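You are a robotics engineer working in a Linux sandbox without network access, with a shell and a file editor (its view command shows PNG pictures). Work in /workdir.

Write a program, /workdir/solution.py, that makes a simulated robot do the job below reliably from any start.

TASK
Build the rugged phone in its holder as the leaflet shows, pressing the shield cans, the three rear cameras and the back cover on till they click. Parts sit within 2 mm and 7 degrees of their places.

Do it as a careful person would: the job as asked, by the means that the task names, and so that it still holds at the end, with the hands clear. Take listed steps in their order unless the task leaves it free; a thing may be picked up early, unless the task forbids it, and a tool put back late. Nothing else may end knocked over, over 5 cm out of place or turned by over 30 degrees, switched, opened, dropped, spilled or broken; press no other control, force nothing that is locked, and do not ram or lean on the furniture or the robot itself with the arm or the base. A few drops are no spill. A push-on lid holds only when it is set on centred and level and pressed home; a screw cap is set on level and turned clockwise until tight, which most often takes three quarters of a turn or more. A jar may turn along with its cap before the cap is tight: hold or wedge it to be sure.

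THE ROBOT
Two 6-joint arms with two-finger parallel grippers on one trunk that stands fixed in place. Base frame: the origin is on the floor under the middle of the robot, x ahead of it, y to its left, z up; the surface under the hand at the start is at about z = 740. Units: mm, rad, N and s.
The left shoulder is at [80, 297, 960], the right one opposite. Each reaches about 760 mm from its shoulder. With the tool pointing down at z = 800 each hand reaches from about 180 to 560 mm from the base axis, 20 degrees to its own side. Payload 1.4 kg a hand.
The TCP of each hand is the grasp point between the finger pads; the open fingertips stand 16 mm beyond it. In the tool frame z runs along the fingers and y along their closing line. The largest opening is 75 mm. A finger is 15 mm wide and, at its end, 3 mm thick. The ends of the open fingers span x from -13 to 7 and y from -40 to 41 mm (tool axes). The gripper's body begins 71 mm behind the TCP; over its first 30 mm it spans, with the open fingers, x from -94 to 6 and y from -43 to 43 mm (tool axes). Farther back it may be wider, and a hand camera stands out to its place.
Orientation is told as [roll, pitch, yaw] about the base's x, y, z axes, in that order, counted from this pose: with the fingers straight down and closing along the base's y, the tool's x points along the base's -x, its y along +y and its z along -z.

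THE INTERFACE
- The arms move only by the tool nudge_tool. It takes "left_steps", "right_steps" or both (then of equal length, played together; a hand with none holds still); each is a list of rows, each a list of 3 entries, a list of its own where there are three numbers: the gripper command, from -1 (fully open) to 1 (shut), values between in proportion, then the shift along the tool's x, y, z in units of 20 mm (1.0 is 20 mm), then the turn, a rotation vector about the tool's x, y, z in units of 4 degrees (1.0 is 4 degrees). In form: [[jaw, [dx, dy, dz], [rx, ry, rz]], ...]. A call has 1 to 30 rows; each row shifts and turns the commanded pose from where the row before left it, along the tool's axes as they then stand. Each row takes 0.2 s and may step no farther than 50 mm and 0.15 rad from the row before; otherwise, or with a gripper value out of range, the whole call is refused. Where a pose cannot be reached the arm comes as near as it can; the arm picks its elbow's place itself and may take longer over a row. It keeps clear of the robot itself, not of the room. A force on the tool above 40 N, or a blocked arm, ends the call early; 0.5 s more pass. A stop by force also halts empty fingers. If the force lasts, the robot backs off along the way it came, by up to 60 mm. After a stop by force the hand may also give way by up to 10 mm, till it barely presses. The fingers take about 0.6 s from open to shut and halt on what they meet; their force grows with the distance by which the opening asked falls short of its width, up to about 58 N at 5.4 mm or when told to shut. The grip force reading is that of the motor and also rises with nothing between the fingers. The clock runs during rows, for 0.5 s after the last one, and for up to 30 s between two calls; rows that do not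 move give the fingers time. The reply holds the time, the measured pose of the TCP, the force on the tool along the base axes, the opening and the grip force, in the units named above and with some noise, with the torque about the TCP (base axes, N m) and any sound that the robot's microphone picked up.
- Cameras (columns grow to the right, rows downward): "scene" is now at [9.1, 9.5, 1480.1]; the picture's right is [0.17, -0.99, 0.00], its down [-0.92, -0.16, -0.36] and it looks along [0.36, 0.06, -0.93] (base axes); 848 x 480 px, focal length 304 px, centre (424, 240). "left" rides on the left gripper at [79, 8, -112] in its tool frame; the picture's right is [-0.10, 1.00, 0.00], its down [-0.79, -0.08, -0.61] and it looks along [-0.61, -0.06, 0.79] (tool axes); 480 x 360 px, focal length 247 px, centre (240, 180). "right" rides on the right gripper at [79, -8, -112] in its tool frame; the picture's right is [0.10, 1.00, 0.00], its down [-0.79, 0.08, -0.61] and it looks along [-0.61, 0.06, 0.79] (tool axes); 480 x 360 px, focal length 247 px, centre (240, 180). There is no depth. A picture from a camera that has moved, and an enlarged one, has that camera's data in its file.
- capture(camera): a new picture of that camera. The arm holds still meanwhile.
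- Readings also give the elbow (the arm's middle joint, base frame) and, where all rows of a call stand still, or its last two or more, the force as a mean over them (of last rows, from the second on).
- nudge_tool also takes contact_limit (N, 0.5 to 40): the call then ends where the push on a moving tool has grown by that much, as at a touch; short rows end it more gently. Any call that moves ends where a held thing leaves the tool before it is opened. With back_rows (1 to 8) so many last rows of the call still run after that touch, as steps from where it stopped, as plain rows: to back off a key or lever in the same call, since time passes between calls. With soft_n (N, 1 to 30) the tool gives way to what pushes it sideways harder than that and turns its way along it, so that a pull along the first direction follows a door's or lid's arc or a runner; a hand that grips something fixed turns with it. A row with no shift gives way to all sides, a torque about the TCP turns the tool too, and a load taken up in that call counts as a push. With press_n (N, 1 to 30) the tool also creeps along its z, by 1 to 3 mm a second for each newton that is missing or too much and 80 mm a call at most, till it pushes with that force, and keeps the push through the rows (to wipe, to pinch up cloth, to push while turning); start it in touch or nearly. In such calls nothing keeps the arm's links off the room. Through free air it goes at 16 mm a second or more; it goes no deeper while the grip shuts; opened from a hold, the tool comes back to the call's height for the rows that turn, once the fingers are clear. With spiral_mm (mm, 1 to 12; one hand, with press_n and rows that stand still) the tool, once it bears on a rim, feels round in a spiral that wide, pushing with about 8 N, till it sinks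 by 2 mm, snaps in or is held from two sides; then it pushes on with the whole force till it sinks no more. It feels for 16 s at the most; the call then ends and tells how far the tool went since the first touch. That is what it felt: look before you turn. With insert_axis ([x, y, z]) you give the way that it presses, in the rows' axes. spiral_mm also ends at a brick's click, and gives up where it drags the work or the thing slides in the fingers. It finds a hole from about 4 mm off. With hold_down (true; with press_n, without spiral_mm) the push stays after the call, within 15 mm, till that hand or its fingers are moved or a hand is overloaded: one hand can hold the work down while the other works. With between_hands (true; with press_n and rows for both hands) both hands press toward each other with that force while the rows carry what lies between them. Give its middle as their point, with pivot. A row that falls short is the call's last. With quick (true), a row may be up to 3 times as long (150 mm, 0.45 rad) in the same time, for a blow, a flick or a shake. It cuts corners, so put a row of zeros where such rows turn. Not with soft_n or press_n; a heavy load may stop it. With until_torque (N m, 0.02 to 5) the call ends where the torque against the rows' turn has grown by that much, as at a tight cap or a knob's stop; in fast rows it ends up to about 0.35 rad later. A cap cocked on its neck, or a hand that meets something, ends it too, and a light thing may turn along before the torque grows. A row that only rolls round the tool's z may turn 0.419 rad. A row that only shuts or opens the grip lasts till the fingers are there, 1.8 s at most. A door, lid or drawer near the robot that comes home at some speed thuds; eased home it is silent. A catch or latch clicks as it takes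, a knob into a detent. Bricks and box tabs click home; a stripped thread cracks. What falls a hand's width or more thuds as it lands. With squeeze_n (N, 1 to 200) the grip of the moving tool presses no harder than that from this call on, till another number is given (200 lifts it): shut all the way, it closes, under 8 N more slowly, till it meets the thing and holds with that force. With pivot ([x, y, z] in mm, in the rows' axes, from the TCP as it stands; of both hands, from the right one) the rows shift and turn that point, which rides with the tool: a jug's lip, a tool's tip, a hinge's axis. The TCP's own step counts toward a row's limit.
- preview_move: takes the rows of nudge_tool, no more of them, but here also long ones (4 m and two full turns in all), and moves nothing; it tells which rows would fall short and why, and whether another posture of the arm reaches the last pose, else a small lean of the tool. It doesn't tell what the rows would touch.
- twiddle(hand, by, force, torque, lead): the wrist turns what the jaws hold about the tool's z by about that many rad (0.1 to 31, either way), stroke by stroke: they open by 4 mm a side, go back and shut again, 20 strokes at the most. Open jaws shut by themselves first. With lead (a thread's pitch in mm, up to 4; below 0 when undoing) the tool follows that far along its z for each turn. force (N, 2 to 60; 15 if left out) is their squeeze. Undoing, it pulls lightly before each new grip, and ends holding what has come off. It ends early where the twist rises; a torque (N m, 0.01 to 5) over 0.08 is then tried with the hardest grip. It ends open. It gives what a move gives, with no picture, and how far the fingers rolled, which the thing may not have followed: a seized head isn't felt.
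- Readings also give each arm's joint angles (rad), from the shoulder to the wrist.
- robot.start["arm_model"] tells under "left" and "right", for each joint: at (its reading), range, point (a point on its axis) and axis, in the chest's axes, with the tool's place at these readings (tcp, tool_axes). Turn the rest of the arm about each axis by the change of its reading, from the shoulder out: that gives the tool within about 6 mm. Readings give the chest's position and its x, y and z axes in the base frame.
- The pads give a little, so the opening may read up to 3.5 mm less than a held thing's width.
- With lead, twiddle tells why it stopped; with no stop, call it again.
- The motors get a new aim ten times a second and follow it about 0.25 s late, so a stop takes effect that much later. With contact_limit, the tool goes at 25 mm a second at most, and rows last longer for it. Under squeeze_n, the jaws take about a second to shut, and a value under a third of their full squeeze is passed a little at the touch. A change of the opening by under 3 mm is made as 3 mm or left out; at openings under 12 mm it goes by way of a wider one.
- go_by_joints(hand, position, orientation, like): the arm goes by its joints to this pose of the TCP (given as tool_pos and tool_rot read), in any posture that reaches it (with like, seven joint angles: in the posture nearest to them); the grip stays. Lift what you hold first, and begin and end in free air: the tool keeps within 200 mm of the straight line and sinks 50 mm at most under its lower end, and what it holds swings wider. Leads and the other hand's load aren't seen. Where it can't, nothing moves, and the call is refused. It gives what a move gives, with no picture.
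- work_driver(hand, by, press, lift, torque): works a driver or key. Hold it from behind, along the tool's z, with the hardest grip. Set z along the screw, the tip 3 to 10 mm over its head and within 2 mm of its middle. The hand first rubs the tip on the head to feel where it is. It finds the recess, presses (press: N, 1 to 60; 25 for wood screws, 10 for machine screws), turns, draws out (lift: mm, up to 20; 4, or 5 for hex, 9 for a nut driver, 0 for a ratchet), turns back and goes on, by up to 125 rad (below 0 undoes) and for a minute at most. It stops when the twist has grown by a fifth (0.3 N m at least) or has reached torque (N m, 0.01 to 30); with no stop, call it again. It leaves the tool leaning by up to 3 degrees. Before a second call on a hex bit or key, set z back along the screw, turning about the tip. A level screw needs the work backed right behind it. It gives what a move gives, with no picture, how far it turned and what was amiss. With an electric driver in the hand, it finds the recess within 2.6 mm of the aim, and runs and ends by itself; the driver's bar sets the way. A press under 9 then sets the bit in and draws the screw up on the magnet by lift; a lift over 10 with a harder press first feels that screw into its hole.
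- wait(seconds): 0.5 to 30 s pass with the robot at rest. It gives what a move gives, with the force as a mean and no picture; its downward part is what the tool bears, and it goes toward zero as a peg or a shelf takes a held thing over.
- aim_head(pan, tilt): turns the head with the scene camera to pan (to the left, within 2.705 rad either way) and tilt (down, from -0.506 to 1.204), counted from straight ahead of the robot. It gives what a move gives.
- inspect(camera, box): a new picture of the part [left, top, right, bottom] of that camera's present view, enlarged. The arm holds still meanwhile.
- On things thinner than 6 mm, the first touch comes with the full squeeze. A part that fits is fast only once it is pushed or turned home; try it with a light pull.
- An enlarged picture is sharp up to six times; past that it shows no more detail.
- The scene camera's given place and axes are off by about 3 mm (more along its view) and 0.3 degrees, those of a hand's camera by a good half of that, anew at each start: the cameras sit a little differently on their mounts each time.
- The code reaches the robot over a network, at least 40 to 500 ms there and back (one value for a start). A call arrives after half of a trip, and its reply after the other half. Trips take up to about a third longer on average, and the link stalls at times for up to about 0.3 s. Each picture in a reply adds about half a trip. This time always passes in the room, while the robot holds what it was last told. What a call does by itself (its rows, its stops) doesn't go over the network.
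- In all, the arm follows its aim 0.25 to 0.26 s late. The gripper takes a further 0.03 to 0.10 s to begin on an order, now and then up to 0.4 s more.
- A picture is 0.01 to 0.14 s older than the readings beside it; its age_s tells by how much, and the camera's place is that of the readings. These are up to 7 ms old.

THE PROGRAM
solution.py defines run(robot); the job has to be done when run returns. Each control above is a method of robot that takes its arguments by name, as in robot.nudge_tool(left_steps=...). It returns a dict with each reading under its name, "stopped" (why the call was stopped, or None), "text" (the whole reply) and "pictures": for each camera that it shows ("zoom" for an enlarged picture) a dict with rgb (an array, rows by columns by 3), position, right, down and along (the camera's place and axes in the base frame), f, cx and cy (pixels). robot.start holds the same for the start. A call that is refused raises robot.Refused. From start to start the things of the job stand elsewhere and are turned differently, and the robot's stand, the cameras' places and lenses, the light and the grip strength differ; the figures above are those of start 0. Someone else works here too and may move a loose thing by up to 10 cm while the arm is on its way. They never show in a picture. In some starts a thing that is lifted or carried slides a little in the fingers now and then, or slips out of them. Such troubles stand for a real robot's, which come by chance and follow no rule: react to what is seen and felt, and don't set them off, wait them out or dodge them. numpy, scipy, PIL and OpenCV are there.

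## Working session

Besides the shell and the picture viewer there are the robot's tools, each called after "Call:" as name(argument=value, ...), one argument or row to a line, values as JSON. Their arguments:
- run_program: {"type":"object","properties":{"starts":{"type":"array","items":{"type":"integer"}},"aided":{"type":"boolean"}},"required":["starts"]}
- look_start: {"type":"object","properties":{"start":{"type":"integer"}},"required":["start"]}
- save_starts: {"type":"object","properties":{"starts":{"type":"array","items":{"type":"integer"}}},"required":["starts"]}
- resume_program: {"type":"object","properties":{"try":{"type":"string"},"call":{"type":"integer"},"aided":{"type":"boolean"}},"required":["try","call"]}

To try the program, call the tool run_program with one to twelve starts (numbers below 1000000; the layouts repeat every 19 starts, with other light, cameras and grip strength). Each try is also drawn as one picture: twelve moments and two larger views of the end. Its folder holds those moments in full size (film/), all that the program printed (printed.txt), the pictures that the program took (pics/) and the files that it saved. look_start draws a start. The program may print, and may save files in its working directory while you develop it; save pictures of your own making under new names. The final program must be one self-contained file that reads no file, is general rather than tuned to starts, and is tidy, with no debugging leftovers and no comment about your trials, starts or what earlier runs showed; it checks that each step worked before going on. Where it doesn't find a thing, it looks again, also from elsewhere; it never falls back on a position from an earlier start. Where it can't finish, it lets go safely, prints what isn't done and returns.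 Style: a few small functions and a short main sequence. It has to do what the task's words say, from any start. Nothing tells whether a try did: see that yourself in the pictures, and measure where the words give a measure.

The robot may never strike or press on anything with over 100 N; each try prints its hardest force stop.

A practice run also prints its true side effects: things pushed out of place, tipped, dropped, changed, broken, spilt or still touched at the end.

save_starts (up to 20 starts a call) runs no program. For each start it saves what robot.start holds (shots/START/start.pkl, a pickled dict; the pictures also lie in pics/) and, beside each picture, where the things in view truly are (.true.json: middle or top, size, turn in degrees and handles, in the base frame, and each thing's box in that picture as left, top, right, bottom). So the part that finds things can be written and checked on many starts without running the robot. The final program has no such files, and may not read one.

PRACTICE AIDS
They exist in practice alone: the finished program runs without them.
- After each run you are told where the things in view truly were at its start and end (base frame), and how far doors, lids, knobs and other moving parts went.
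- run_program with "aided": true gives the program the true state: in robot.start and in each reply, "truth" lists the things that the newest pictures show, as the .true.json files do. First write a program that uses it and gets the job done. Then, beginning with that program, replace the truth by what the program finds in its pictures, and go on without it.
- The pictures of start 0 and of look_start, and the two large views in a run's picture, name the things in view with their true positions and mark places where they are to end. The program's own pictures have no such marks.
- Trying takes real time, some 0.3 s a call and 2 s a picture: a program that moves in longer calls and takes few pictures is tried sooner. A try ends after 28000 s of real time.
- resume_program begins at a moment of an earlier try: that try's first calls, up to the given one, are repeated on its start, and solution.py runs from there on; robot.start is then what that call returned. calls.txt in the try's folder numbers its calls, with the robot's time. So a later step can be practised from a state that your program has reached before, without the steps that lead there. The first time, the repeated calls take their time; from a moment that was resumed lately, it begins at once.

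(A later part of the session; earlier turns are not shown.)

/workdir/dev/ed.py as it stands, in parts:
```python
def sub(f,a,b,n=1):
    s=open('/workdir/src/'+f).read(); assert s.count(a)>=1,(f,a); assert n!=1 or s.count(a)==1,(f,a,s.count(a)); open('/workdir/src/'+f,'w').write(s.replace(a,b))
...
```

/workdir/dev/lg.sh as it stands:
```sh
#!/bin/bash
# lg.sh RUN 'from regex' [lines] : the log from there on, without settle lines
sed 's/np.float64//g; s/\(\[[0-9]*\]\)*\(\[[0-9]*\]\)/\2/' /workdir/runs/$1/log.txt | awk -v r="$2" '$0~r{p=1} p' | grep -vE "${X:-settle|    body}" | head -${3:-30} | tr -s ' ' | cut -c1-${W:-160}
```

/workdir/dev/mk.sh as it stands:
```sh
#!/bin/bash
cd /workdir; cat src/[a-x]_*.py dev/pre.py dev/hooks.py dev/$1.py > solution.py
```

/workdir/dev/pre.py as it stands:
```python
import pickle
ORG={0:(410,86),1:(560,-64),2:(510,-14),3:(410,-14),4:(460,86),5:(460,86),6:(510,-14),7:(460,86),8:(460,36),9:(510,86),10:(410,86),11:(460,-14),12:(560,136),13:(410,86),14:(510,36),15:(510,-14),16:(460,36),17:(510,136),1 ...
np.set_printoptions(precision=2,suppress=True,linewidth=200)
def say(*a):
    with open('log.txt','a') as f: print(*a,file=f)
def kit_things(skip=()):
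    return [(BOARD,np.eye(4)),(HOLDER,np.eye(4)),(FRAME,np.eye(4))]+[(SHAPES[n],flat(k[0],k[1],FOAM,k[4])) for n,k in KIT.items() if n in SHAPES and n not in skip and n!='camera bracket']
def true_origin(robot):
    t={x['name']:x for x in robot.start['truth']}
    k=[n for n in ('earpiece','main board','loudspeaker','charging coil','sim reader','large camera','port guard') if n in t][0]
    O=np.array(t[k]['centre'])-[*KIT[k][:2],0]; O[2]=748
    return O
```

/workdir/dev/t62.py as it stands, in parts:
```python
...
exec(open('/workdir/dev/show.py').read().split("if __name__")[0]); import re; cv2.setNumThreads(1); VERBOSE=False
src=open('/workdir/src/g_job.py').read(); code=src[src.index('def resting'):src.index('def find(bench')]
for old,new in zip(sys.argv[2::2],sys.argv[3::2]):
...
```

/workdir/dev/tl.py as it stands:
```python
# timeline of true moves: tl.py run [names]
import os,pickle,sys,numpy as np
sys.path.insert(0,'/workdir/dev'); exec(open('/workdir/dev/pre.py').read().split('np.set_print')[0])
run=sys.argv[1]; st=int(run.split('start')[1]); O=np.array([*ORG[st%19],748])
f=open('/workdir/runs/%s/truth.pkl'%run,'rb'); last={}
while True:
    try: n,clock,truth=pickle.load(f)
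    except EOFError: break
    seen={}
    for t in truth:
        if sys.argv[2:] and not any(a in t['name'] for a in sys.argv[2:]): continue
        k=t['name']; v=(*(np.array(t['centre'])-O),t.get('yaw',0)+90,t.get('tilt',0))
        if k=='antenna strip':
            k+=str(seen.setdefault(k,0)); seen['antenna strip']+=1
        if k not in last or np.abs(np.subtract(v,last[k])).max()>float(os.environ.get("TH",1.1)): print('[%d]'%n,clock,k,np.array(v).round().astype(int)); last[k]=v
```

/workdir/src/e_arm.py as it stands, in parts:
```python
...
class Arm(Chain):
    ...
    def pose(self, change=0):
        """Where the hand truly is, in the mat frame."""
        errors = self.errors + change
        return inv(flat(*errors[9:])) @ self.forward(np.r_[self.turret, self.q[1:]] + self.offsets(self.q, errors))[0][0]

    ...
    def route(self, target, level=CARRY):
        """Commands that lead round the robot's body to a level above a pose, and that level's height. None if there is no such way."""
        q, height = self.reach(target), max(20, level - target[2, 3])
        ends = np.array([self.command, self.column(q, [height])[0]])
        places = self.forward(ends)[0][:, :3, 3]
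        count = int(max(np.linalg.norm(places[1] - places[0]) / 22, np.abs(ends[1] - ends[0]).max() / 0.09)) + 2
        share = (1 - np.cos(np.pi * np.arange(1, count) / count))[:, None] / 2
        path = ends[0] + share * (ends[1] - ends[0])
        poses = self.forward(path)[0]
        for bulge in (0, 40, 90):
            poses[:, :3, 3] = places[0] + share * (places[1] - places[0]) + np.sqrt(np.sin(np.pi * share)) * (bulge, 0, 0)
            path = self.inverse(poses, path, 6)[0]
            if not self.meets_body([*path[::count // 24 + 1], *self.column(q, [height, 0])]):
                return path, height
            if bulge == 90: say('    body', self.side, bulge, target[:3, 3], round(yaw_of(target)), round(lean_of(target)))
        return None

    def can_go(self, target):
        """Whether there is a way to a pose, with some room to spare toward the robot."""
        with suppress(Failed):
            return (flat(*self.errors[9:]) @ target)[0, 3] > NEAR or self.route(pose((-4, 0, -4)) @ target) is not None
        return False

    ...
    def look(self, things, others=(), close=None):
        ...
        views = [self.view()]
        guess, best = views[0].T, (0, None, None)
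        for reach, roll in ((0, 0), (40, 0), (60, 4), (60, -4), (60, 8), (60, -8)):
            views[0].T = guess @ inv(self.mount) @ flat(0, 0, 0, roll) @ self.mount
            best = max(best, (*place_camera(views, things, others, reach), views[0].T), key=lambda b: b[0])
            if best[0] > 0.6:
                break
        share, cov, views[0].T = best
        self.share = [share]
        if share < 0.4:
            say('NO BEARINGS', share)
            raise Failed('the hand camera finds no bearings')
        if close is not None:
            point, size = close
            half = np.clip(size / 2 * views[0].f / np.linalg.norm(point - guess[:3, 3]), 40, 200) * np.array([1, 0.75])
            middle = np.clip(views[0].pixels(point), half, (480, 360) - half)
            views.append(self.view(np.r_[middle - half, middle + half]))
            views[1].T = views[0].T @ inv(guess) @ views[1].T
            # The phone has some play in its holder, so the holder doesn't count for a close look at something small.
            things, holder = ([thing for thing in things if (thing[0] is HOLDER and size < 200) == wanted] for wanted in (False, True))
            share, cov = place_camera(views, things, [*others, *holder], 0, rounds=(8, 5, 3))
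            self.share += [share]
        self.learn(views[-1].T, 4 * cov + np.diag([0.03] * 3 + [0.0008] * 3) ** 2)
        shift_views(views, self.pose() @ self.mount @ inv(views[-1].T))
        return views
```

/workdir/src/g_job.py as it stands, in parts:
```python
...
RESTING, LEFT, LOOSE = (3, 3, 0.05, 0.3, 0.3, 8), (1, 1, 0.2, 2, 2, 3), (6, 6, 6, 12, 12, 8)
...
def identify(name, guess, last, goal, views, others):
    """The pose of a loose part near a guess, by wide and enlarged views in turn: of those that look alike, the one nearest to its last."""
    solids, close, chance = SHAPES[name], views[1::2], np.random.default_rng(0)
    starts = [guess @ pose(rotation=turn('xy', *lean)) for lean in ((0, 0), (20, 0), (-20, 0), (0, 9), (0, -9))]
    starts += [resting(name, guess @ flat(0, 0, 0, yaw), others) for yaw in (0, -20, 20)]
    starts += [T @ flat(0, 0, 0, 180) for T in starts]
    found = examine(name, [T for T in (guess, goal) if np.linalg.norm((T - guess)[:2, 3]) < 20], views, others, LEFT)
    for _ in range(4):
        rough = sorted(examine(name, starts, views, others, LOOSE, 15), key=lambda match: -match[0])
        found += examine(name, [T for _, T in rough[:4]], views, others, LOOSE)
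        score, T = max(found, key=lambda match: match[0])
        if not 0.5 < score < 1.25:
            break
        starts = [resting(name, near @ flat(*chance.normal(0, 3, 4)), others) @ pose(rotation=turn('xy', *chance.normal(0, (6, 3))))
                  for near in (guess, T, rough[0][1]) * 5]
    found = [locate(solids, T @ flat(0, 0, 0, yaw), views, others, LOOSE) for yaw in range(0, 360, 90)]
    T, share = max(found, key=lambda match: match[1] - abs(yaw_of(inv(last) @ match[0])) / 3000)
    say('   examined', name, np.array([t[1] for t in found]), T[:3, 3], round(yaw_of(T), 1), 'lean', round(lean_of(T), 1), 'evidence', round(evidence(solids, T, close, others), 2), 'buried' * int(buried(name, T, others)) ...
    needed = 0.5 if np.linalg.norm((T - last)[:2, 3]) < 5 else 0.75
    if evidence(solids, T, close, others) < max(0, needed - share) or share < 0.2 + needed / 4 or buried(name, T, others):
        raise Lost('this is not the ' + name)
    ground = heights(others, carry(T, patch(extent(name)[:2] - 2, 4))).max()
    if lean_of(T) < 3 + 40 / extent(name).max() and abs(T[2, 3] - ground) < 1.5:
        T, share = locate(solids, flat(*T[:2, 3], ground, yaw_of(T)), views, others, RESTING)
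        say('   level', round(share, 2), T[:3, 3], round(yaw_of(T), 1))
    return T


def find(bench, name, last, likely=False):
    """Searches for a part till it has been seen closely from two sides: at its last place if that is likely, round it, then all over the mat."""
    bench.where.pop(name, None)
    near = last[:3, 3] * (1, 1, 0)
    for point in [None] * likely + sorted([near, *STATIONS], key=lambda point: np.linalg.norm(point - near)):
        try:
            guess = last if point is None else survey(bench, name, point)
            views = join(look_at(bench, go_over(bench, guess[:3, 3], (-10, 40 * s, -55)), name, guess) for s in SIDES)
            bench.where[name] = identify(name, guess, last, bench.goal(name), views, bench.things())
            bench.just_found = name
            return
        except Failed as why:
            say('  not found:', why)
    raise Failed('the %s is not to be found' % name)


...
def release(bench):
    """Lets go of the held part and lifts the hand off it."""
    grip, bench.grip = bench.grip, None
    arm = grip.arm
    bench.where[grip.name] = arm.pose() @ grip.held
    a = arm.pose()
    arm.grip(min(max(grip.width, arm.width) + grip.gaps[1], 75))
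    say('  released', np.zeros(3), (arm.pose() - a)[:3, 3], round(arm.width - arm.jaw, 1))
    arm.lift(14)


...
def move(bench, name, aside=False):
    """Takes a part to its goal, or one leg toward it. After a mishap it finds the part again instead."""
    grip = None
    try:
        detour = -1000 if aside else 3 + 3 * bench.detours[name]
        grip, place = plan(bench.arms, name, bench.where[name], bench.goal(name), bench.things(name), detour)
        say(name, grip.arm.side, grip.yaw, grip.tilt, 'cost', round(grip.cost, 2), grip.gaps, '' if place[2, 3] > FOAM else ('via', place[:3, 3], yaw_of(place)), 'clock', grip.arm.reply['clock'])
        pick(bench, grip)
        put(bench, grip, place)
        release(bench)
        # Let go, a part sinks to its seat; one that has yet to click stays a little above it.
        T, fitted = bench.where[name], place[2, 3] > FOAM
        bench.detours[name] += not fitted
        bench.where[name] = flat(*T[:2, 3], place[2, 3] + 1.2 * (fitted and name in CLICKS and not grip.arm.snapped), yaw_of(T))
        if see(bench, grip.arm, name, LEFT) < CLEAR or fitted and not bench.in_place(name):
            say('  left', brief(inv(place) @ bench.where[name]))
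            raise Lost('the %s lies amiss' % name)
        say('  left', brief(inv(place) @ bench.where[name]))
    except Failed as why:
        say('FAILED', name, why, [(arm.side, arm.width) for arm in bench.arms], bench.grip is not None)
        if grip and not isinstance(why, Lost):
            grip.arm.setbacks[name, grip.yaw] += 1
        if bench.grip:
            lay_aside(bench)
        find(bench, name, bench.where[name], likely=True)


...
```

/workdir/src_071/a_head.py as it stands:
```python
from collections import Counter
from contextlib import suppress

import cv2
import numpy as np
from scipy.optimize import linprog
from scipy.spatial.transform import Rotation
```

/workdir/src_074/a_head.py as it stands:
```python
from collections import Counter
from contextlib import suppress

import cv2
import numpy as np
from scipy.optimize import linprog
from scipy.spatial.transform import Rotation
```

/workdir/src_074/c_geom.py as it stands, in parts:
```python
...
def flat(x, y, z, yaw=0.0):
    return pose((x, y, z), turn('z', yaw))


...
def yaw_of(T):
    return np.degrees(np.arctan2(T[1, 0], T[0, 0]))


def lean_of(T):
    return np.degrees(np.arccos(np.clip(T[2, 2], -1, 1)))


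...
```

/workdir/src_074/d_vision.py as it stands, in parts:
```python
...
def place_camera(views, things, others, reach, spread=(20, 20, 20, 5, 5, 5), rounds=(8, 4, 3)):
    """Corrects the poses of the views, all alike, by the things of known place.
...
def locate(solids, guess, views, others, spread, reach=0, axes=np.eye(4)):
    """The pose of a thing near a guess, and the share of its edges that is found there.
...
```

```bash
cd /workdir; dev/lg.sh 075_start164 '^review' 75 | cut -c1-150; python3 dev/tl.py 075_start164 'port guard' 'charge port board'
```

```text
review headphone socket
[1] see [0.69 0.5 ] 0.91 [-0.22 0.06 0.02] [ 0.8 -0.9 1.1] ev 0.73
review earpiece
[2] see [0.68 0.53] 0.5 [-0.32 -0.02 0. ] [-0.5 -0.5 0.5] ev 0.74
review selfie camera
[3] see [0.71 0.56] 0.4 [-0.4 -0.29 -0.02] [ 0.8 -0.9 0.6] ev 0.76
review camera bracket
[4] see [0.73 0.59] 0.38 [0.78 0.28 0.05] [-0.4 0.9 -0.2] ev 0.8
review loudspeaker
[5] see [0.75 0.57] 0.7 [-0.01 -0.31 -0.01] [ 0.5 -0.1 0.4] ev 0.75
review vibration motor
[6] see [0.78 0.56] 0.79 [0.38 0.07 0.03] [-0.1 -1.2 -0. ] ev 0.68
review sim reader
[7] see [0.79 0.59] 0.73 [-0. -0.18 -0.05] [ 1.2 -1.7 0.8] ev 0.62
review port guard
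[8] see [0.81 0.66] 0.21 [-0.43 0.59 -0.04] [-0.6 -1. -0.8] ev -0.25
FAILED review port guard
 creep [ 0.26 -0.05 0.31 0.42 0.72 -0.17]
[18] examined port guard [0.67 0.09 0.52 0.1 ] [ 0.09 -78.88 19.77] 15.2 lean 27.4 evidence 0.6 
port guard right 0 40 cost 8.55 [12 12] clock 1921.6
[20] see [0.76 0.6 ] 0.89 [ 1.9 0.07 -1.02] [ 0.1 -0.6 -0.3] ev 0.74
[22] see [0.75 0.58] 0.61 [ 1.05 0.18 -0. ] [0. 0. 0.1] ev 0.54
 gripped 13.0 of 14 in hand [1.11 0.09 0.27] [ 0.04 -0.2 0.39]
[23] in hand 0.67 [ 1.06 -0.02 -0.3 ] [-0. -0.9 0.1] SLID
[24] in hand 0.98 [-1.56 0.02 0.3 ] [-0. -0.2 -0. ] SLID
 down 0 rim 6.6 1.7 [0.77 0.67] [ 0.65 -0.43 -0.22] [ 0.3 -0.4 -0. ] F [ 0.4 -0.3 -1. ] width 13.0
 released [0. 0. 0.] [ 0.39 -0.5 -0.3 ] -0.1
[25] see [0.78 0.69] 0.97 [-0.05 -0.06 -0.1 ] [-0.2 -0.4 0. ] ev 0.74
 left [ 0.6 -0.49 -0.1 ] [-0.2 -0.4 0. ]
review charging coil
[26] see [0.75 0.66] 0.78 [ 0.23 -0.33 0.21] [ 0. -0.4 -0.5] ev 0.68
back cover left 90 5 cost 0.2 [22. 12.] ('via', array([-140., 20., 0.]), (-15.000000000000002)) clock 2094.9
[27] see [0.78 0.81] 0.99 [-0.29 0.68 -0.01] [-0.2 0. -0.1] ev 0.72
[28] see [0.77 0.8 ] 1.0 [-0.04 0.01 -0.02] [0. 0. 0.] ev 0.69
 gripped 24.1 of 25.5 in hand [ 0.48 0.12 -0.1 ] [-0.02 0.11 -0.1 ]
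[29] in hand 0.37 [ 0. -0.01 -0. ] [0. 0.1 0. ] 
[30] in hand 0.37 [ 0.01 -0.01 -0. ] [0. 0. 0.] 
 down 0 rim 0.0 2.3 [0.77 0.77] [-2.69 0.21 0.02] [-0.1 0.3 -0.2] F [-1. 0. 0.1] width 24.1
 released [0. 0. 0.] [-0.09 -0.16 -0.01] -0.3
[31] see [0.76 0.77] 1.0 [-0.02 0.53 -0.2 ] [0.1 0.2 0. ] ev 0.81
 left [-2.7 0.74 -0.2 ] [ 0.1 0.2 -0.2]
AGAIN back cover [-142.42 25.31 -15.6 ] [ 0.1 0.2 -15.2]
review headphone socket
[32] see [0.72 0.55] 0.89 [0.08 0.16 0.02] [ 0.3 -0.2 -0.1] ev 0.69
review earpiece
[33] see [0.71 0.52] 0.5 [-0.01 0.01 0.01] [-0.1 0.1 -0.2] ev 0.74
review selfie camera
[34] see [0.71 0.58] 0.4 [0.12 0.12 0.01] [-0. -0.5 -0.1] ev 0.77
review camera bracket
[35] see [0.75 0.62] 0.4 [-0.08 -0.04 0.05] [ 0.2 -0.1 0. ] ev 0.8
review loudspeaker
[36] see [0.78 0.63] 0.7 [ 0.09 -0.16 0.01] [-0.3 -0.1 -0. ] ev 0.75
review vibration motor
[37] see [0.8 0.62] 0.8 [-0. -0.24 0.01] [-0.1 -0.2 0. ] ev 0.67
review sim reader
[38] see [0.81 0.62] 0.74 [ 0.06 -0.06 -0.04] [ 0. 0. -0.1] ev 0.62
review port guard
 creep [ 0.31 0.12 -0.18 -0.41 0.27 -0.14]
[39] see [0.82 0.65] 0.66 [-0.49 -0.59 -0. ] [-0. 1.2 -0.2] ev 0.77
review charging coil
[40] see [0.76 0.7 ] 0.78 [-0.03 0.01 0.07] [ 0.1 0.2 -0. ] ev 0.68
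back cover left 0 20 cost 5.44 [4. 4.] clock 2203.8
[41] see [0.8 0.78] 1.0 [-0.2 -0. -0.03] [0.1 0.1 0.1] ev 0.72
[42] see [0.79 0.77] 1.0 [-0.03 0.4 -0.02] [-0. -0. 0.] ev 0.71
 gripped 68.1 of 71.0 in hand [-0.62 -0.11 0.5 ] [ 0.07 -0.21 -0.12]
[43] in hand 0.89 [-0.41 -0.03 -0.1 ] [-0. 0.4 -0. ] 
[44] in hand 0.99 [-0.41 -0.03 -0.09] [-0. 0.3 -0.1] 
 down 0 rim 12.0 2.3 [0.92 0.89] [0.43 0.39 0.86] [ 0.1 -0.2 -0. ] F [ 0.7 -0.2 1.6] width 71.0
 released [0. 0. 0.] [ 0.1 0.16 -0.11] 0.0
[45] see [0.92 0.88] 0.99 [-0.52 0.29 -0.26] [ 0.1 0.2 -0.1] ev 0.64
 left [-0.09 0.68 0.94] [ 0.1 0.2 -0.2]
 creep [ 0.41 0.05 -0.09 -0.22 0.84 -0.34]
 on [0.84 0.84 1.11] 
 press left 15 False [-3.6 1.1 0.2]
 on [-0.09 0.18 0.68] Traceback (most recent call last):
  File "/workdir/dev/tl.py", line 5, in <module>
    f=open('/workdir/runs/%s/truth.pkl'%run,'rb'); last={}
FileNotFoundError: [Errno 2] No such file or directory: '/workdir/runs/075_start164/truth.pkl'
```

```bash
cd /workdir && grep -l Traceback runs/0[67]*/printed.txt | head; python3 - <<'E'
exec(open('/workdir/dev/ed.py').read())
sub('e_arm.py',"""            if bulge == 90: say('    body', self.side, bulge, target[:3, 3], round(yaw_of(target)), round(lean_of(target)))
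""","")
sub('e_arm.py',"        self.share = [share]\n","        self.share = [share]  # dev\n")
sub('e_arm.py',"""            share, cov = place_camera(views, things, [*others, *holder], 0, rounds=(8, 5, 3))
            self.share += [share]
""","""            cov = place_camera(views, things, [*others, *holder], 0, rounds=(8, 5, 3))[1]
""")
sub('g_job.py',"    a = arm.pose()\n","    a = arm.pose()  # dev\n")
sub('g_job.py',"""        try:
            guess = last if""","""        with suppress(Failed):
            guess = last if""")
sub('g_job.py',"""        except Failed as why:
            say('  not found:', why)
""","""        say('  not found:', point)
""")
sub('g_job.py',"""        T, share = locate(solids, flat(*T[:2, 3], ground, yaw_of(T)), views, others, RESTING)
        say('   level', round(share, 2), T[:3, 3], round(yaw_of(T), 1))""","""        T = locate(solids, flat(*T[:2, 3], ground, yaw_of(T)), views, others, RESTING)[0]
        say('   level', T[:3, 3], round(yaw_of(T), 1))""")
sub('g_job.py',"""        say('FAILED', name, why,""","""        print('Trying the %s again: %s.' % (name, why))
        say('FAILED', name, why,""")
E
cat > dev/final.sh <<'E'
#!/bin/bash
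# the program without its logging
cd /workdir; cat src/[a-x]_*.py | grep -vE '^\s*say\(|# dev$' > ${1:-solution.py}
E
chmod +x dev/final.sh; dev/final.sh /tmp/f.py; python3 -m pyflakes /tmp/f.py 2>&1 | head; python3 -c "import ast;ast.parse(open('/tmp/f.py').read())"; wc /tmp/f.py; awk 'length>140' /tmp/f.py | wc -l; awk 'length>120' /tmp/f.py | wc -l; grep -nE "say|brief|time\.|T0" /tmp/f.py; cat src/a_head.py | head -3; python3 - <<'E'
import ast,collections,re
s=open('/tmp/f.py').read(); t=ast.parse(s)
names=collections.Counter(re.findall(r'[A-Za-z_]\w*',s))
for n in ast.walk(t):
    if isinstance(n,(ast.FunctionDef,ast.ClassDef)) and names[n.name]<2: print('unused',n.name)
for n in t.body:
    if isinstance(n,ast.Assign):
        for x in ast.walk(n.targets[0]):
            if isinstance(x,ast.Name) and names[x.id]<2: print('unused',x.id)
for f in ast.walk(t):
    if isinstance(f,ast.FunctionDef):
        st={x.id for x in ast.walk(f) if isinstance(x,ast.Name) and isinstance(x.ctx,ast.Store)}|{a.arg for a in f.args.args}
        ld={x.id for x in ast.walk(f) if isinstance(x,ast.Name) and isinstance(x.ctx,ast.Load)}
        u=st-ld-{'_','self'}
        if u: print(f.name,u)
print(sorted(((f.end_lineno-f.lineno+1,f.name) for f in ast.walk(t) if isinstance(f,ast.FunctionDef)),reverse=True)[:14])
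E
```

```text
runs/063_start85/printed.txt
python3.13: No module named pyflakes
 1460 10949 78091 /tmp/f.py
20
99
from collections import Counter
from contextlib import suppress

unused run
[(31, 'search'), (29, 'pick'), (27, 'look'), (26, 'view'), (24, 'identify'), (24, 'cast'), (22, 'move'), (22, 'calibrate'), (21, 'run'), (20, 'rims'), (20, 'put'), (19, 'press'), (19, 'lay_aside'), (18, 'locate')]
```

```bash
cd /workdir && dev/mk.sh none; cp -r src src_076
```

```text
(no output)
```

Call:
run_program(
  starts=[172,173,174,175,176,177,178,179,180,181,182,183],
  aided=true,
)

```text
start 172: the program ran to its end; ended at 1916 s after 1016 calls; force stops 0; side effects: none; picture: runs/076_start172/film.png
truly, at the start (base frame, mm): earpiece middle [603.0, 161.0, 759.0], turned 0.0 degrees; selfie camera middle [603.0, 211.0, 759.0], turned -90.0 degrees; loudspeaker middle [603.0, -319.0, 759.0], turned -90.0 degrees; vibration motor middle [603.0, -379.0, 759.0], turned -90.0 degrees; sim reader middle [538.0, -319.0, 759.0], turned 0.0 degrees; antenna strip middle [548.0, -379.0, 759.0], turned -90.0 degrees; antenna strip middle [503.0, -379.0, 759.0], turned -90.0 degrees; main board middle [563.0, 96.0, 758.0], turned -90.0 degrees; camera bracket middle [406.0, 291.0, 749.0], turned 93.0 degrees; charge port board middle [433.0, -319.0, 758.0], turned -90.0 degrees; port guard middle [433.0, -379.0, 759.0], turned -90.0 degrees; flat battery middle [573.0, -232.0, 760.0], turned -90.0 degrees; charging coil middle [438.0, -234.0, 758.0], turned -90.0 degrees; long shield can middle [533.0, 161.0, 758.0], turned -90.0 degrees; large camera middle [463.0, 161.0, 760.0], turned -90.0 degrees; medium camera middle [463.0, 211.0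, 760.0], turned -90.0 degrees
truly, at the end (base frame, mm): earpiece middle [561.0, 9.0, 767.0], turned -90.0 degrees; selfie camera middle [586.0, 9.0, 767.0], turned -90.0 degrees; headphone socket middle [534.0, 9.0, 767.0], turned -89.0 degrees; loudspeaker middle [540.0, -121.0, 767.0], turned -90.0 degrees; vibration motor middle [566.0, -121.0, 767.0], turned -89.0 degrees; sim reader middle [587.0, -121.0, 766.0], turned -90.0 degrees; antenna strip middle [593.0, -51.0, 767.0], turned -90.0 degrees; antenna strip middle [528.0, -98.0, 767.0], turned -88.0 degrees; main board middle [561.0, -17.0, 768.0], turned -90.0 degrees; camera bracket middle [561.0, -17.0, 771.0], turned -90.0 degrees; charge port board middle [561.0, -139.0, 768.0], turned -90.0 degrees; port guard middle [561.0, -139.0, 770.0], turned -90.0 degrees; flat battery middle [560.0, -73.0, 767.0], turned -90.0 degrees; charging coil middle [561.0, -74.0, 773.0], turned -90.0 degrees; large camera middle [538.0, -11.0, 772.0], turned -91.0 degrees; medium camera middle [562.0, -11.0, 772.0], turned -90.0 degrees
Trying the short shield can again: the short shield can is not where it was.
Trying the camera bracket again: the camera bracket lies amiss.

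start 173: the program ran to its end; ended at 1863 s after 835 calls; force stops 0; side effects: none; picture: runs/076_start173/film.png
truly, at the start (base frame, mm): earpiece middle [553.0, 211.0, 759.0], turned 0.0 degrees; selfie camera middle [553.0, 261.0, 759.0], turned -90.0 degrees; headphone socket middle [553.0, 308.0, 759.0], turned -90.0 degrees; loudspeaker middle [553.0, -269.0, 759.0], turned -90.0 degrees; vibration motor middle [553.0, -329.0, 759.0], turned -90.0 degrees; sim reader middle [488.0, -269.0, 759.0], turned 0.0 degrees; antenna strip middle [498.0, -329.0, 759.0], turned -90.0 degrees; antenna strip middle [453.0, -329.0, 759.0], turned -90.0 degrees; main board middle [513.0, 146.0, 758.0], turned -90.0 degrees; camera bracket middle [354.0, 327.0, 751.0], turned 157.0 degrees; charge port board middle [383.0, -269.0, 758.0], turned -90.0 degrees; port guard middle [383.0, -329.0, 759.0], turned -90.0 degrees; flat battery middle [523.0, -182.0, 760.0], turned -90.0 degrees; charging coil middle [388.0, -184.0, 758.0], turned -90.0 degrees; long shield can middle [483.0, 211.0, 758.0], turned -90.0 degrees; short shield can middle [483.0, 261.0, 758.0], turned 0.0 degrees
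truly, at the end (base frame, mm): earpiece middle [511.0, 59.0, 767.0], turned -90.0 degrees; selfie camera middle [537.0, 60.0, 767.0], turned -90.0 degrees; headphone socket middle [485.0, 59.0, 767.0], turned -90.0 degrees; loudspeaker middle [490.0, -71.0, 767.0], turned -90.0 degrees; vibration motor middle [515.0, -71.0, 767.0], turned -94.0 degrees; antenna strip middle [543.0, -1.0, 767.0], turned -90.0 degrees; antenna strip middle [478.0, -49.0, 767.0], turned -90.0 degrees; main board middle [510.0, 33.0, 768.0], turned -90.0 degrees; camera bracket middle [510.0, 33.0, 771.0], turned -90.0 degrees; charge port board middle [511.0, -89.0, 768.0], turned -90.0 degrees; port guard middle [511.0, -89.0, 770.0], turned -91.0 degrees; flat battery middle [511.0, -23.0, 767.0], turned -90.0 degrees; charging coil middle [511.0, -25.0, 773.0], turned -90.0 degrees; large camera middle [487.0, 40.0, 772.0], turned -90.0 degrees; medium camera middle [511.0, 40.0, 772.0], turned -90.0 degrees; small camera middle [533.0, 40.0, 772.0], turned -91.0 degrees
Trying the far antenna strip again: the far antenna strip is not where it was.

start 174: the program ran to its end; ended at 1275 s after 779 calls; force stops 0; side effects: none; picture: runs/076_start174/film.png
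truly, at the start (base frame, mm): earpiece middle [453.0, 211.0, 759.0], turned 0.0 degrees; selfie camera middle [453.0, 261.0, 759.0], turned -90.0 degrees; headphone socket middle [453.0, 308.0, 759.0], turned -90.0 degrees; loudspeaker middle [453.0, -269.0, 759.0], turned -90.0 degrees; vibration motor middle [453.0, -329.0, 759.0], turned -90.0 degrees; sim reader middle [388.0, -269.0, 759.0], turned 0.0 degrees; antenna strip middle [398.0, -329.0, 759.0], turned -90.0 degrees; antenna strip middle [353.0, -329.0, 759.0], turned -90.0 degrees; main board middle [413.0, 146.0, 758.0], turned -90.0 degrees; camera bracket middle [239.0, 233.0, 751.0], turned 78.0 degrees; charge port board middle [283.0, -269.0, 758.0], turned -90.0 degrees; port guard middle [283.0, -329.0, 759.0], turned -90.0 degrees; flat battery middle [423.0, -182.0, 760.0], turned -90.0 degrees; charging coil middle [288.0, -184.0, 758.0], turned -90.0 degrees; long shield can middle [383.0, 211.0, 758.0], turned -90.0 degrees; short shield can middle [383.0, 261.0, 758.0], turned 0.0 degrees
truly, at the end (base frame, mm): earpiece middle [410.0, 60.0, 767.0], turned -90.0 degrees; selfie camera middle [437.0, 60.0, 767.0], turned -90.0 degrees; headphone socket middle [385.0, 59.0, 767.0], turned -90.0 degrees; loudspeaker middle [390.0, -71.0, 767.0], turned -90.0 degrees; vibration motor middle [415.0, -71.0, 767.0], turned -90.0 degrees; sim reader middle [436.0, -71.0, 766.0], turned -90.0 degrees; antenna strip middle [443.0, -1.0, 767.0], turned -90.0 degrees; antenna strip middle [377.0, -48.0, 767.0], turned -90.0 degrees; main board middle [410.0, 33.0, 768.0], turned -90.0 degrees; camera bracket middle [410.0, 33.0, 771.0], turned -90.0 degrees; charge port board middle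 [411.0, -88.0, 768.0], turned -90.0 degrees; port guard middle [410.0, -89.0, 770.0], turned -90.0 degrees; flat battery middle [410.0, -23.0, 767.0], turned -90.0 degrees; charging coil middle [410.0, -25.0, 773.0], turned -90.0 degrees; large camera middle [387.0, 39.0, 772.0], turned -89.0 degrees; medium camera middle [411.0, 39.0, 772.0], turned -89.0 degrees

start 175: the program ran to its end; ended at 1369 s after 757 calls; force stops 0; side effects: none; picture: runs/076_start175/film.png
truly, at the start (base frame, mm): earpiece middle [503.0, 311.0, 759.0], turned 0.0 degrees; selfie camera middle [503.0, 361.0, 759.0], turned -90.0 degrees; headphone socket middle [503.0, 408.0, 759.0], turned -90.0 degrees; loudspeaker middle [503.0, -169.0, 759.0], turned -90.0 degrees; sim reader middle [438.0, -169.0, 759.0], turned 0.0 degrees; antenna strip middle [448.0, -229.0, 759.0], turned -90.0 degrees; antenna strip middle [403.0, -229.0, 759.0], turned -90.0 degrees; main board middle [463.0, 246.0, 758.0], turned -90.0 degrees; camera bracket middle [379.0, 231.0, 753.0], turned 175.0 degrees; charge port board middle [333.0, -169.0, 758.0], turned -90.0 degrees; port guard middle [333.0, -229.0, 759.0], turned -90.0 degrees; flat battery middle [473.0, -82.0, 760.0], turned -90.0 degrees; charging coil middle [338.0, -84.0, 758.0], turned -90.0 degrees; long shield can middle [433.0, 311.0, 758.0], turned -90.0 degrees; short shield can middle [433.0, 361.0, 758.0], turned 0.0 degrees; large camera middle [363.0, 311.0, 760.0], turned -90.0 degrees
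truly, at the end (base frame, mm): rugged back cover middle [460.0, 86.0, 775.0], turned -90.0 degrees; phone job board middle [398.0, 86.0, 752.0], turned -90.0 degrees; rugged phone frame middle [460.0, 86.0, 767.0], turned -90.0 degrees

start 176: the program ran to its end; ended at 1466 s after 1036 calls; force stops 0; side effects: none; picture: runs/076_start176/film.png
truly, at the start (base frame, mm): earpiece middle [503.0, 311.0, 759.0], turned 0.0 degrees; selfie camera middle [503.0, 361.0, 759.0], turned -90.0 degrees; headphone socket middle [503.0, 408.0, 759.0], turned -90.0 degrees; loudspeaker middle [503.0, -169.0, 759.0], turned -90.0 degrees; vibration motor middle [503.0, -229.0, 759.0], turned -90.0 degrees; sim reader middle [438.0, -169.0, 759.0], turned 0.0 degrees; antenna strip middle [448.0, -229.0, 759.0], turned -90.0 degrees; antenna strip middle [403.0, -229.0, 759.0], turned -90.0 degrees; main board middle [463.0, 246.0, 758.0], turned -90.0 degrees; camera bracket middle [438.0, 424.0, 751.0], turned -64.0 degrees; charge port board middle [333.0, -169.0, 758.0], turned -90.0 degrees; port guard middle [333.0, -229.0, 759.0], turned -90.0 degrees; flat battery middle [473.0, -82.0, 760.0], turned -90.0 degrees; charging coil middle [338.0, -84.0, 758.0], turned -90.0 degrees; long shield can middle [433.0, 311.0, 758.0], turned -90.0 degrees; short shield can middle [433.0, 361.0, 758.0], turned 0.0 degrees
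truly, at the end (base frame, mm): rugged back cover middle [460.0, 86.0, 775.0], turned -90.0 degrees; phone job board middle [398.0, 86.0, 752.0], turned -90.0 degrees; rugged phone frame middle [460.0, 86.0, 767.0], turned -90.0 degrees
Trying the sim reader again: the sim reader lies amiss.

start 177: the program ran to its end; ended at 1995 s after 949 calls; force stops 0; side effects: none; picture: runs/076_start177/film.png
truly, at the start (base frame, mm): earpiece middle [553.0, 211.0, 759.0], turned 0.0 degrees; selfie camera middle [553.0, 261.0, 759.0], turned -90.0 degrees; headphone socket middle [553.0, 308.0, 759.0], turned -90.0 degrees; loudspeaker middle [553.0, -269.0, 759.0], turned -90.0 degrees; vibration motor middle [553.0, -329.0, 759.0], turned -90.0 degrees; sim reader middle [488.0, -269.0, 759.0], turned 0.0 degrees; antenna strip middle [498.0, -329.0, 759.0], turned -90.0 degrees; antenna strip middle [453.0, -329.0, 759.0], turned -90.0 degrees; main board middle [513.0, 146.0, 758.0], turned -90.0 degrees; camera bracket middle [295.0, 186.0, 751.0], turned -35.0 degrees; charge port board middle [383.0, -269.0, 758.0], turned -90.0 degrees; port guard middle [383.0, -329.0, 759.0], turned -90.0 degrees; flat battery middle [523.0, -182.0, 760.0], turned -90.0 degrees; charging coil middle [388.0, -184.0, 758.0], turned -90.0 degrees; long shield can middle [483.0, 211.0, 758.0], turned -90.0 degrees; short shield can middle [483.0, 261.0, 758.0], turned 0.0 degrees
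truly, at the end (base frame, mm): earpiece middle [510.0, 60.0, 767.0], turned -90.0 degrees; selfie camera middle [537.0, 60.0, 767.0], turned -90.0 degrees; headphone socket middle [485.0, 60.0, 767.0], turned -91.0 degrees; loudspeaker middle [490.0, -69.0, 768.0], turned -90.0 degrees; vibration motor middle [521.0, -68.0, 769.0], turned -111.0 degrees; sim reader middle [555.0, -61.0, 766.0], turned -90.0 degrees; antenna strip middle [543.0, 0.0, 767.0], turned -91.0 degrees; antenna strip middle [478.0, -48.0, 767.0], turned -90.0 degrees; main board middle [511.0, 33.0, 768.0], turned -90.0 degrees; camera bracket middle [511.0, 33.0, 771.0], turned -90.0 degrees; charge port board middle [510.0, -88.0, 768.0], turned -90.0 degrees; port guard middle [511.0, -87.0, 770.0], turned -90.0 degrees; flat battery middle [510.0, -22.0, 767.0], turned -90.0 degrees; charging coil middle [511.0, -24.0, 773.0], turned -90.0 degrees; large camera middle [488.0, 40.0, 772.0], turned -91.0 degrees; medium camera middle [512.0, 40.0, 772.0], turned -91.0 degrees
Trying the vibration motor again: no grip suits the vibration motor.
Trying the vibration motor again: no grip suits the vibration motor.
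Trying the vibration motor again: no grip suits the vibration motor.
Trying the vibration motor again: no grip suits the vibration motor.
Trying the vibration motor again: no grip suits the vibration motor.
Trying the vibration motor again: no grip suits the vibration motor.
Trying the vibration motor again: no grip suits the vibration motor.
Trying the vibration motor again: no grip suits the vibration motor.
Trying the vibration motor again: no grip suits the vibration motor.
Trying the vibration motor again: no grip suits the vibration motor.
Stopped because the vibration motor does not go in. Not fitted: back cover.

start 178: the program ran to its end; ended at 318 s after 275 calls; force stops 0; side effects: none; picture: runs/076_start178/film.png
truly, at the start (base frame, mm): earpiece middle [503.0, 311.0, 759.0], turned 0.0 degrees; selfie camera middle [503.0, 361.0, 759.0], turned -90.0 degrees; headphone socket middle [503.0, 408.0, 759.0], turned -90.0 degrees; loudspeaker middle [503.0, -169.0, 759.0], turned -90.0 degrees; vibration motor middle [503.0, -229.0, 759.0], turned -90.0 degrees; sim reader middle [438.0, -169.0, 759.0], turned 0.0 degrees; antenna strip middle [448.0, -229.0, 759.0], turned -90.0 degrees; antenna strip middle [403.0, -229.0, 759.0], turned -90.0 degrees; main board middle [463.0, 246.0, 758.0], turned -90.0 degrees; camera bracket middle [282.0, 428.0, 751.0], turned 118.0 degrees; charge port board middle [333.0, -169.0, 758.0], turned -90.0 degrees; port guard middle [333.0, -229.0, 759.0], turned -90.0 degrees; flat battery middle [473.0, -82.0, 760.0], turned -90.0 degrees; charging coil middle [338.0, -84.0, 758.0], turned -90.0 degrees; long shield can middle [433.0, 311.0, 758.0], turned -90.0 degrees; short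 shield can middle [433.0, 361.0, 758.0], turned 0.0 degrees
truly, at the end (base frame, mm): earpiece middle [503.0, 311.0, 759.0], turned 0.0 degrees; selfie camera middle [503.0, 361.0, 759.0], turned -90.0 degrees; headphone socket middle [503.0, 408.0, 759.0], turned -90.0 degrees; loudspeaker middle [503.0, -169.0, 759.0], turned -90.0 degrees; vibration motor middle [503.0, -229.0, 759.0], turned -90.0 degrees; sim reader middle [438.0, -169.0, 759.0], turned 0.0 degrees; antenna strip middle [448.0, -229.0, 759.0], turned -90.0 degrees; antenna strip middle [403.0, -229.0, 759.0], turned -90.0 degrees; main board middle [463.0, 246.0, 758.0], turned -90.0 degrees; camera bracket middle [303.0, 331.0, 751.0], turned 115.0 degrees; charge port board middle [333.0, -169.0, 758.0], turned -90.0 degrees; port guard middle [333.0, -229.0, 759.0], turned -90.0 degrees; flat battery middle [473.0, -82.0, 760.0], turned -90.0 degrees; charging coil middle [338.0, -84.0, 758.0], turned -90.0 degrees; long shield can middle [433.0, 311.0, 758.0], turned -90.0 degrees; large camera middle [363.0, 311.0, 760.0], turned -90.0 degrees
Stopped because the camera bracket is not to be found. Not fitted: main board, headphone socket, earpiece, selfie camera, long shield can, short shield can, large camera, medium camera, small camera, camera bracket, loudspeaker, vibration motor, sim reader, charge port board, port guard, far antenna strip, near antenna strip, battery, charging coil, back cover.

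start 179: the program ran to its end; ended at 2099 s after 1057 calls; force stops 0; side effects: none; picture: runs/076_start179/film.png
truly, at the start (base frame, mm): earpiece middle [503.0, 261.0, 759.0], turned 0.0 degrees; selfie camera middle [503.0, 311.0, 759.0], turned -90.0 degrees; headphone socket middle [503.0, 358.0, 759.0], turned -90.0 degrees; loudspeaker middle [503.0, -219.0, 759.0], turned -90.0 degrees; vibration motor middle [503.0, -279.0, 759.0], turned -90.0 degrees; sim reader middle [438.0, -219.0, 759.0], turned 0.0 degrees; antenna strip middle [448.0, -279.0, 759.0], turned -90.0 degrees; antenna strip middle [403.0, -279.0, 759.0], turned -90.0 degrees; main board middle [463.0, 196.0, 758.0], turned -90.0 degrees; camera bracket middle [299.0, 296.0, 751.0], turned -106.0 degrees; charge port board middle [333.0, -219.0, 758.0], turned -90.0 degrees; port guard middle [333.0, -279.0, 759.0], turned -90.0 degrees; flat battery middle [473.0, -132.0, 760.0], turned -90.0 degrees; charging coil middle [338.0, -134.0, 758.0], turned -90.0 degrees; long shield can middle [433.0, 261.0, 758.0], turned -90.0 degrees; short shield can middle [433.0, 311.0, 758.0], turned 0.0 degrees
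truly, at the end (base frame, mm): rugged back cover middle [460.0, 36.0, 775.0], turned -90.0 degrees; phone job board middle [398.0, 36.0, 752.0], turned -90.0 degrees
Trying the medium camera again: the medium camera lies amiss.
Trying the back cover again: the back cover is not where it was.

start 180: the program ran to its end; ended at 1417 s after 801 calls; force stops 0; side effects: none; picture: runs/076_start180/film.png
truly, at the start (base frame, mm): earpiece middle [553.0, 311.0, 759.0], turned 0.0 degrees; selfie camera middle [553.0, 361.0, 759.0], turned -90.0 degrees; headphone socket middle [553.0, 408.0, 759.0], turned -90.0 degrees; loudspeaker middle [553.0, -169.0, 759.0], turned -90.0 degrees; vibration motor middle [553.0, -229.0, 759.0], turned -90.0 degrees; sim reader middle [488.0, -169.0, 759.0], turned 0.0 degrees; antenna strip middle [498.0, -229.0, 759.0], turned -90.0 degrees; antenna strip middle [453.0, -229.0, 759.0], turned -90.0 degrees; main board middle [513.0, 246.0, 758.0], turned -90.0 degrees; camera bracket middle [338.0, 270.0, 753.0], turned 122.0 degrees; charge port board middle [383.0, -169.0, 758.0], turned -90.0 degrees; port guard middle [383.0, -229.0, 759.0], turned -90.0 degrees; flat battery middle [523.0, -82.0, 760.0], turned -90.0 degrees; charging coil middle [388.0, -84.0, 758.0], turned -90.0 degrees; long shield can middle [483.0, 311.0, 758.0], turned -90.0 degrees; short shield can middle [483.0, 361.0, 758.0], turned 0.0 degrees
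truly, at the end (base frame, mm): loudspeaker middle [489.0, 29.0, 767.0], turned -90.0 degrees; sim reader middle [536.0, 30.0, 766.0], turned -90.0 degrees; antenna strip middle [544.0, 100.0, 767.0], turned -90.0 degrees; antenna strip middle [453.0, -229.0, 759.0], turned -90.0 degrees; main board middle [510.0, 133.0, 768.0], turned -89.0 degrees; camera bracket middle [510.0, 134.0, 771.0], turned -90.0 degrees; charge port board middle [510.0, 12.0, 768.0], turned -90.0 degrees; port guard middle [510.0, 11.0, 770.0], turned -90.0 degrees; flat battery middle [523.0, -82.0, 760.0], turned -90.0 degrees; charging coil middle [388.0, -84.0, 758.0], turned -90.0 degrees; large camera middle [486.0, 140.0, 772.0], turned -89.0 degrees; medium camera middle [510.0, 140.0, 772.0], turned -89.0 degrees; rugged back cover middle [368.0, 86.0, 760.0], turned -90.0 degrees; phone job board middle [448.0, 86.0, 752.0], turned -90.0 degrees; rugged phone frame middle [510.0, 86.0, 767.0], turned -90.0 degrees
Trying the far antenna strip again: the far antenna strip lies amiss.
Stopped because the far antenna strip is not to be found. Not fitted: far antenna strip, near antenna strip, battery, charging coil, back cover.

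start 181: the program ran to its end; ended at 1299 s after 857 calls; force stops 0; side effects: none; picture: runs/076_start181/film.png
truly, at the start (base frame, mm): earpiece middle [453.0, 311.0, 759.0], turned 0.0 degrees; selfie camera middle [453.0, 361.0, 759.0], turned -90.0 degrees; headphone socket middle [453.0, 408.0, 759.0], turned -90.0 degrees; loudspeaker middle [453.0, -169.0, 759.0], turned -90.0 degrees; vibration motor middle [453.0, -229.0, 759.0], turned -90.0 degrees; sim reader middle [388.0, -169.0, 759.0], turned 0.0 degrees; antenna strip middle [398.0, -229.0, 759.0], turned -90.0 degrees; antenna strip middle [353.0, -229.0, 759.0], turned -90.0 degrees; main board middle [413.0, 246.0, 758.0], turned -90.0 degrees; camera bracket middle [209.0, 226.0, 751.0], turned -126.0 degrees; charge port board middle [283.0, -169.0, 758.0], turned -90.0 degrees; port guard middle [283.0, -229.0, 759.0], turned -90.0 degrees; flat battery middle [423.0, -82.0, 760.0], turned -90.0 degrees; charging coil middle [288.0, -84.0, 758.0], turned -90.0 degrees; long shield can middle [383.0, 311.0, 758.0], turned -90.0 degrees; short shield can middle [383.0, 361.0, 758.0], turned 0.0 degrees
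truly, at the end (base frame, mm): rugged back cover middle [410.0, 86.0, 775.0], turned -90.0 degrees; phone job board middle [348.0, 86.0, 752.0], turned -90.0 degrees; rugged phone frame middle [410.0, 86.0, 767.0], turned -90.0 degrees
Trying the battery again: stopped in row 9 (right hand): the held thing left the tool; the commanded pose is now the measured one.

start 182: the program ran to its end; ended at 1782 s after 952 calls; force stops 0; side effects: none; picture: runs/076_start182/film.png
truly, at the start (base frame, mm): earpiece middle [503.0, 211.0, 759.0], turned 0.0 degrees; selfie camera middle [503.0, 261.0, 759.0], turned -90.0 degrees; headphone socket middle [503.0, 308.0, 759.0], turned -90.0 degrees; loudspeaker middle [503.0, -269.0, 759.0], turned -90.0 degrees; vibration motor middle [503.0, -329.0, 759.0], turned -90.0 degrees; sim reader middle [438.0, -269.0, 759.0], turned 0.0 degrees; antenna strip middle [448.0, -329.0, 759.0], turned -90.0 degrees; antenna strip middle [403.0, -329.0, 759.0], turned -90.0 degrees; main board middle [463.0, 146.0, 758.0], turned -90.0 degrees; camera bracket middle [290.0, 271.0, 751.0], turned -139.0 degrees; charge port board middle [333.0, -269.0, 758.0], turned -90.0 degrees; port guard middle [333.0, -329.0, 759.0], turned -90.0 degrees; flat battery middle [473.0, -182.0, 760.0], turned -90.0 degrees; charging coil middle [338.0, -184.0, 758.0], turned -90.0 degrees; long shield can middle [433.0, 211.0, 758.0], turned -90.0 degrees; short shield can middle [433.0, 261.0, 758.0], turned 0.0 degrees
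truly, at the end (base frame, mm): earpiece middle [460.0, 60.0, 767.0], turned -90.0 degrees; selfie camera middle [486.0, 60.0, 767.0], turned -90.0 degrees; headphone socket middle [435.0, 60.0, 767.0], turned -90.0 degrees; loudspeaker middle [439.0, -70.0, 767.0], turned -90.0 degrees; vibration motor middle [465.0, -70.0, 767.0], turned -86.0 degrees; sim reader middle [486.0, -70.0, 766.0], turned -90.0 degrees; antenna strip middle [493.0, 0.0, 767.0], turned -88.0 degrees; antenna strip middle [427.0, -48.0, 767.0], turned -90.0 degrees; main board middle [460.0, 34.0, 768.0], turned -90.0 degrees; camera bracket middle [461.0, 34.0, 771.0], turned -90.0 degrees; charge port board middle [460.0, -88.0, 768.0], turned -90.0 degrees; port guard middle [460.0, -88.0, 770.0], turned -90.0 degrees; flat battery middle [461.0, -22.0, 767.0], turned -90.0 degrees; charging coil middle [461.0, -24.0, 773.0], turned -90.0 degrees; large camera middle [437.0, 40.0, 772.0], turned -90.0 degrees; medium camera middle [461.0, 40.0, 772.0], turned -90.0 degrees
Trying the port guard again: the port guard lies amiss.

start 183: the program ran to its end; ended at 1933 s after 1077 calls; force stops 0; side effects: none; picture: runs/076_start183/film.png
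truly, at the start (base frame, mm): earpiece middle [603.0, 361.0, 759.0], turned 0.0 degrees; selfie camera middle [603.0, 411.0, 759.0], turned -90.0 degrees; headphone socket middle [603.0, 458.0, 759.0], turned -90.0 degrees; loudspeaker middle [603.0, -119.0, 759.0], turned -90.0 degrees; sim reader middle [538.0, -119.0, 759.0], turned 0.0 degrees; main board middle [563.0, 296.0, 758.0], turned -90.0 degrees; camera bracket middle [541.0, 451.0, 751.0], turned 120.0 degrees; charge port board middle [433.0, -119.0, 758.0], turned -90.0 degrees; port guard middle [433.0, -179.0, 759.0], turned -90.0 degrees; flat battery middle [573.0, -32.0, 760.0], turned -90.0 degrees; charging coil middle [438.0, -34.0, 758.0], turned -90.0 degrees; long shield can middle [533.0, 361.0, 758.0], turned -90.0 degrees; short shield can middle [533.0, 411.0, 758.0], turned 0.0 degrees; large camera middle [463.0, 361.0, 760.0], turned -90.0 degrees; medium camera middle [463.0, 411.0, 760.0], turned -90.0 degrees; small camera middle [463.0, 458.0, 760.0], turned -90.0 degrees
truly, at the end (base frame, mm): rugged back cover middle [561.0, 136.0, 775.0], turned -90.0 degrees; phone job board middle [498.0, 136.0, 752.0], turned -90.0 degrees
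Trying the port guard again: the port guard is not where it was.
```

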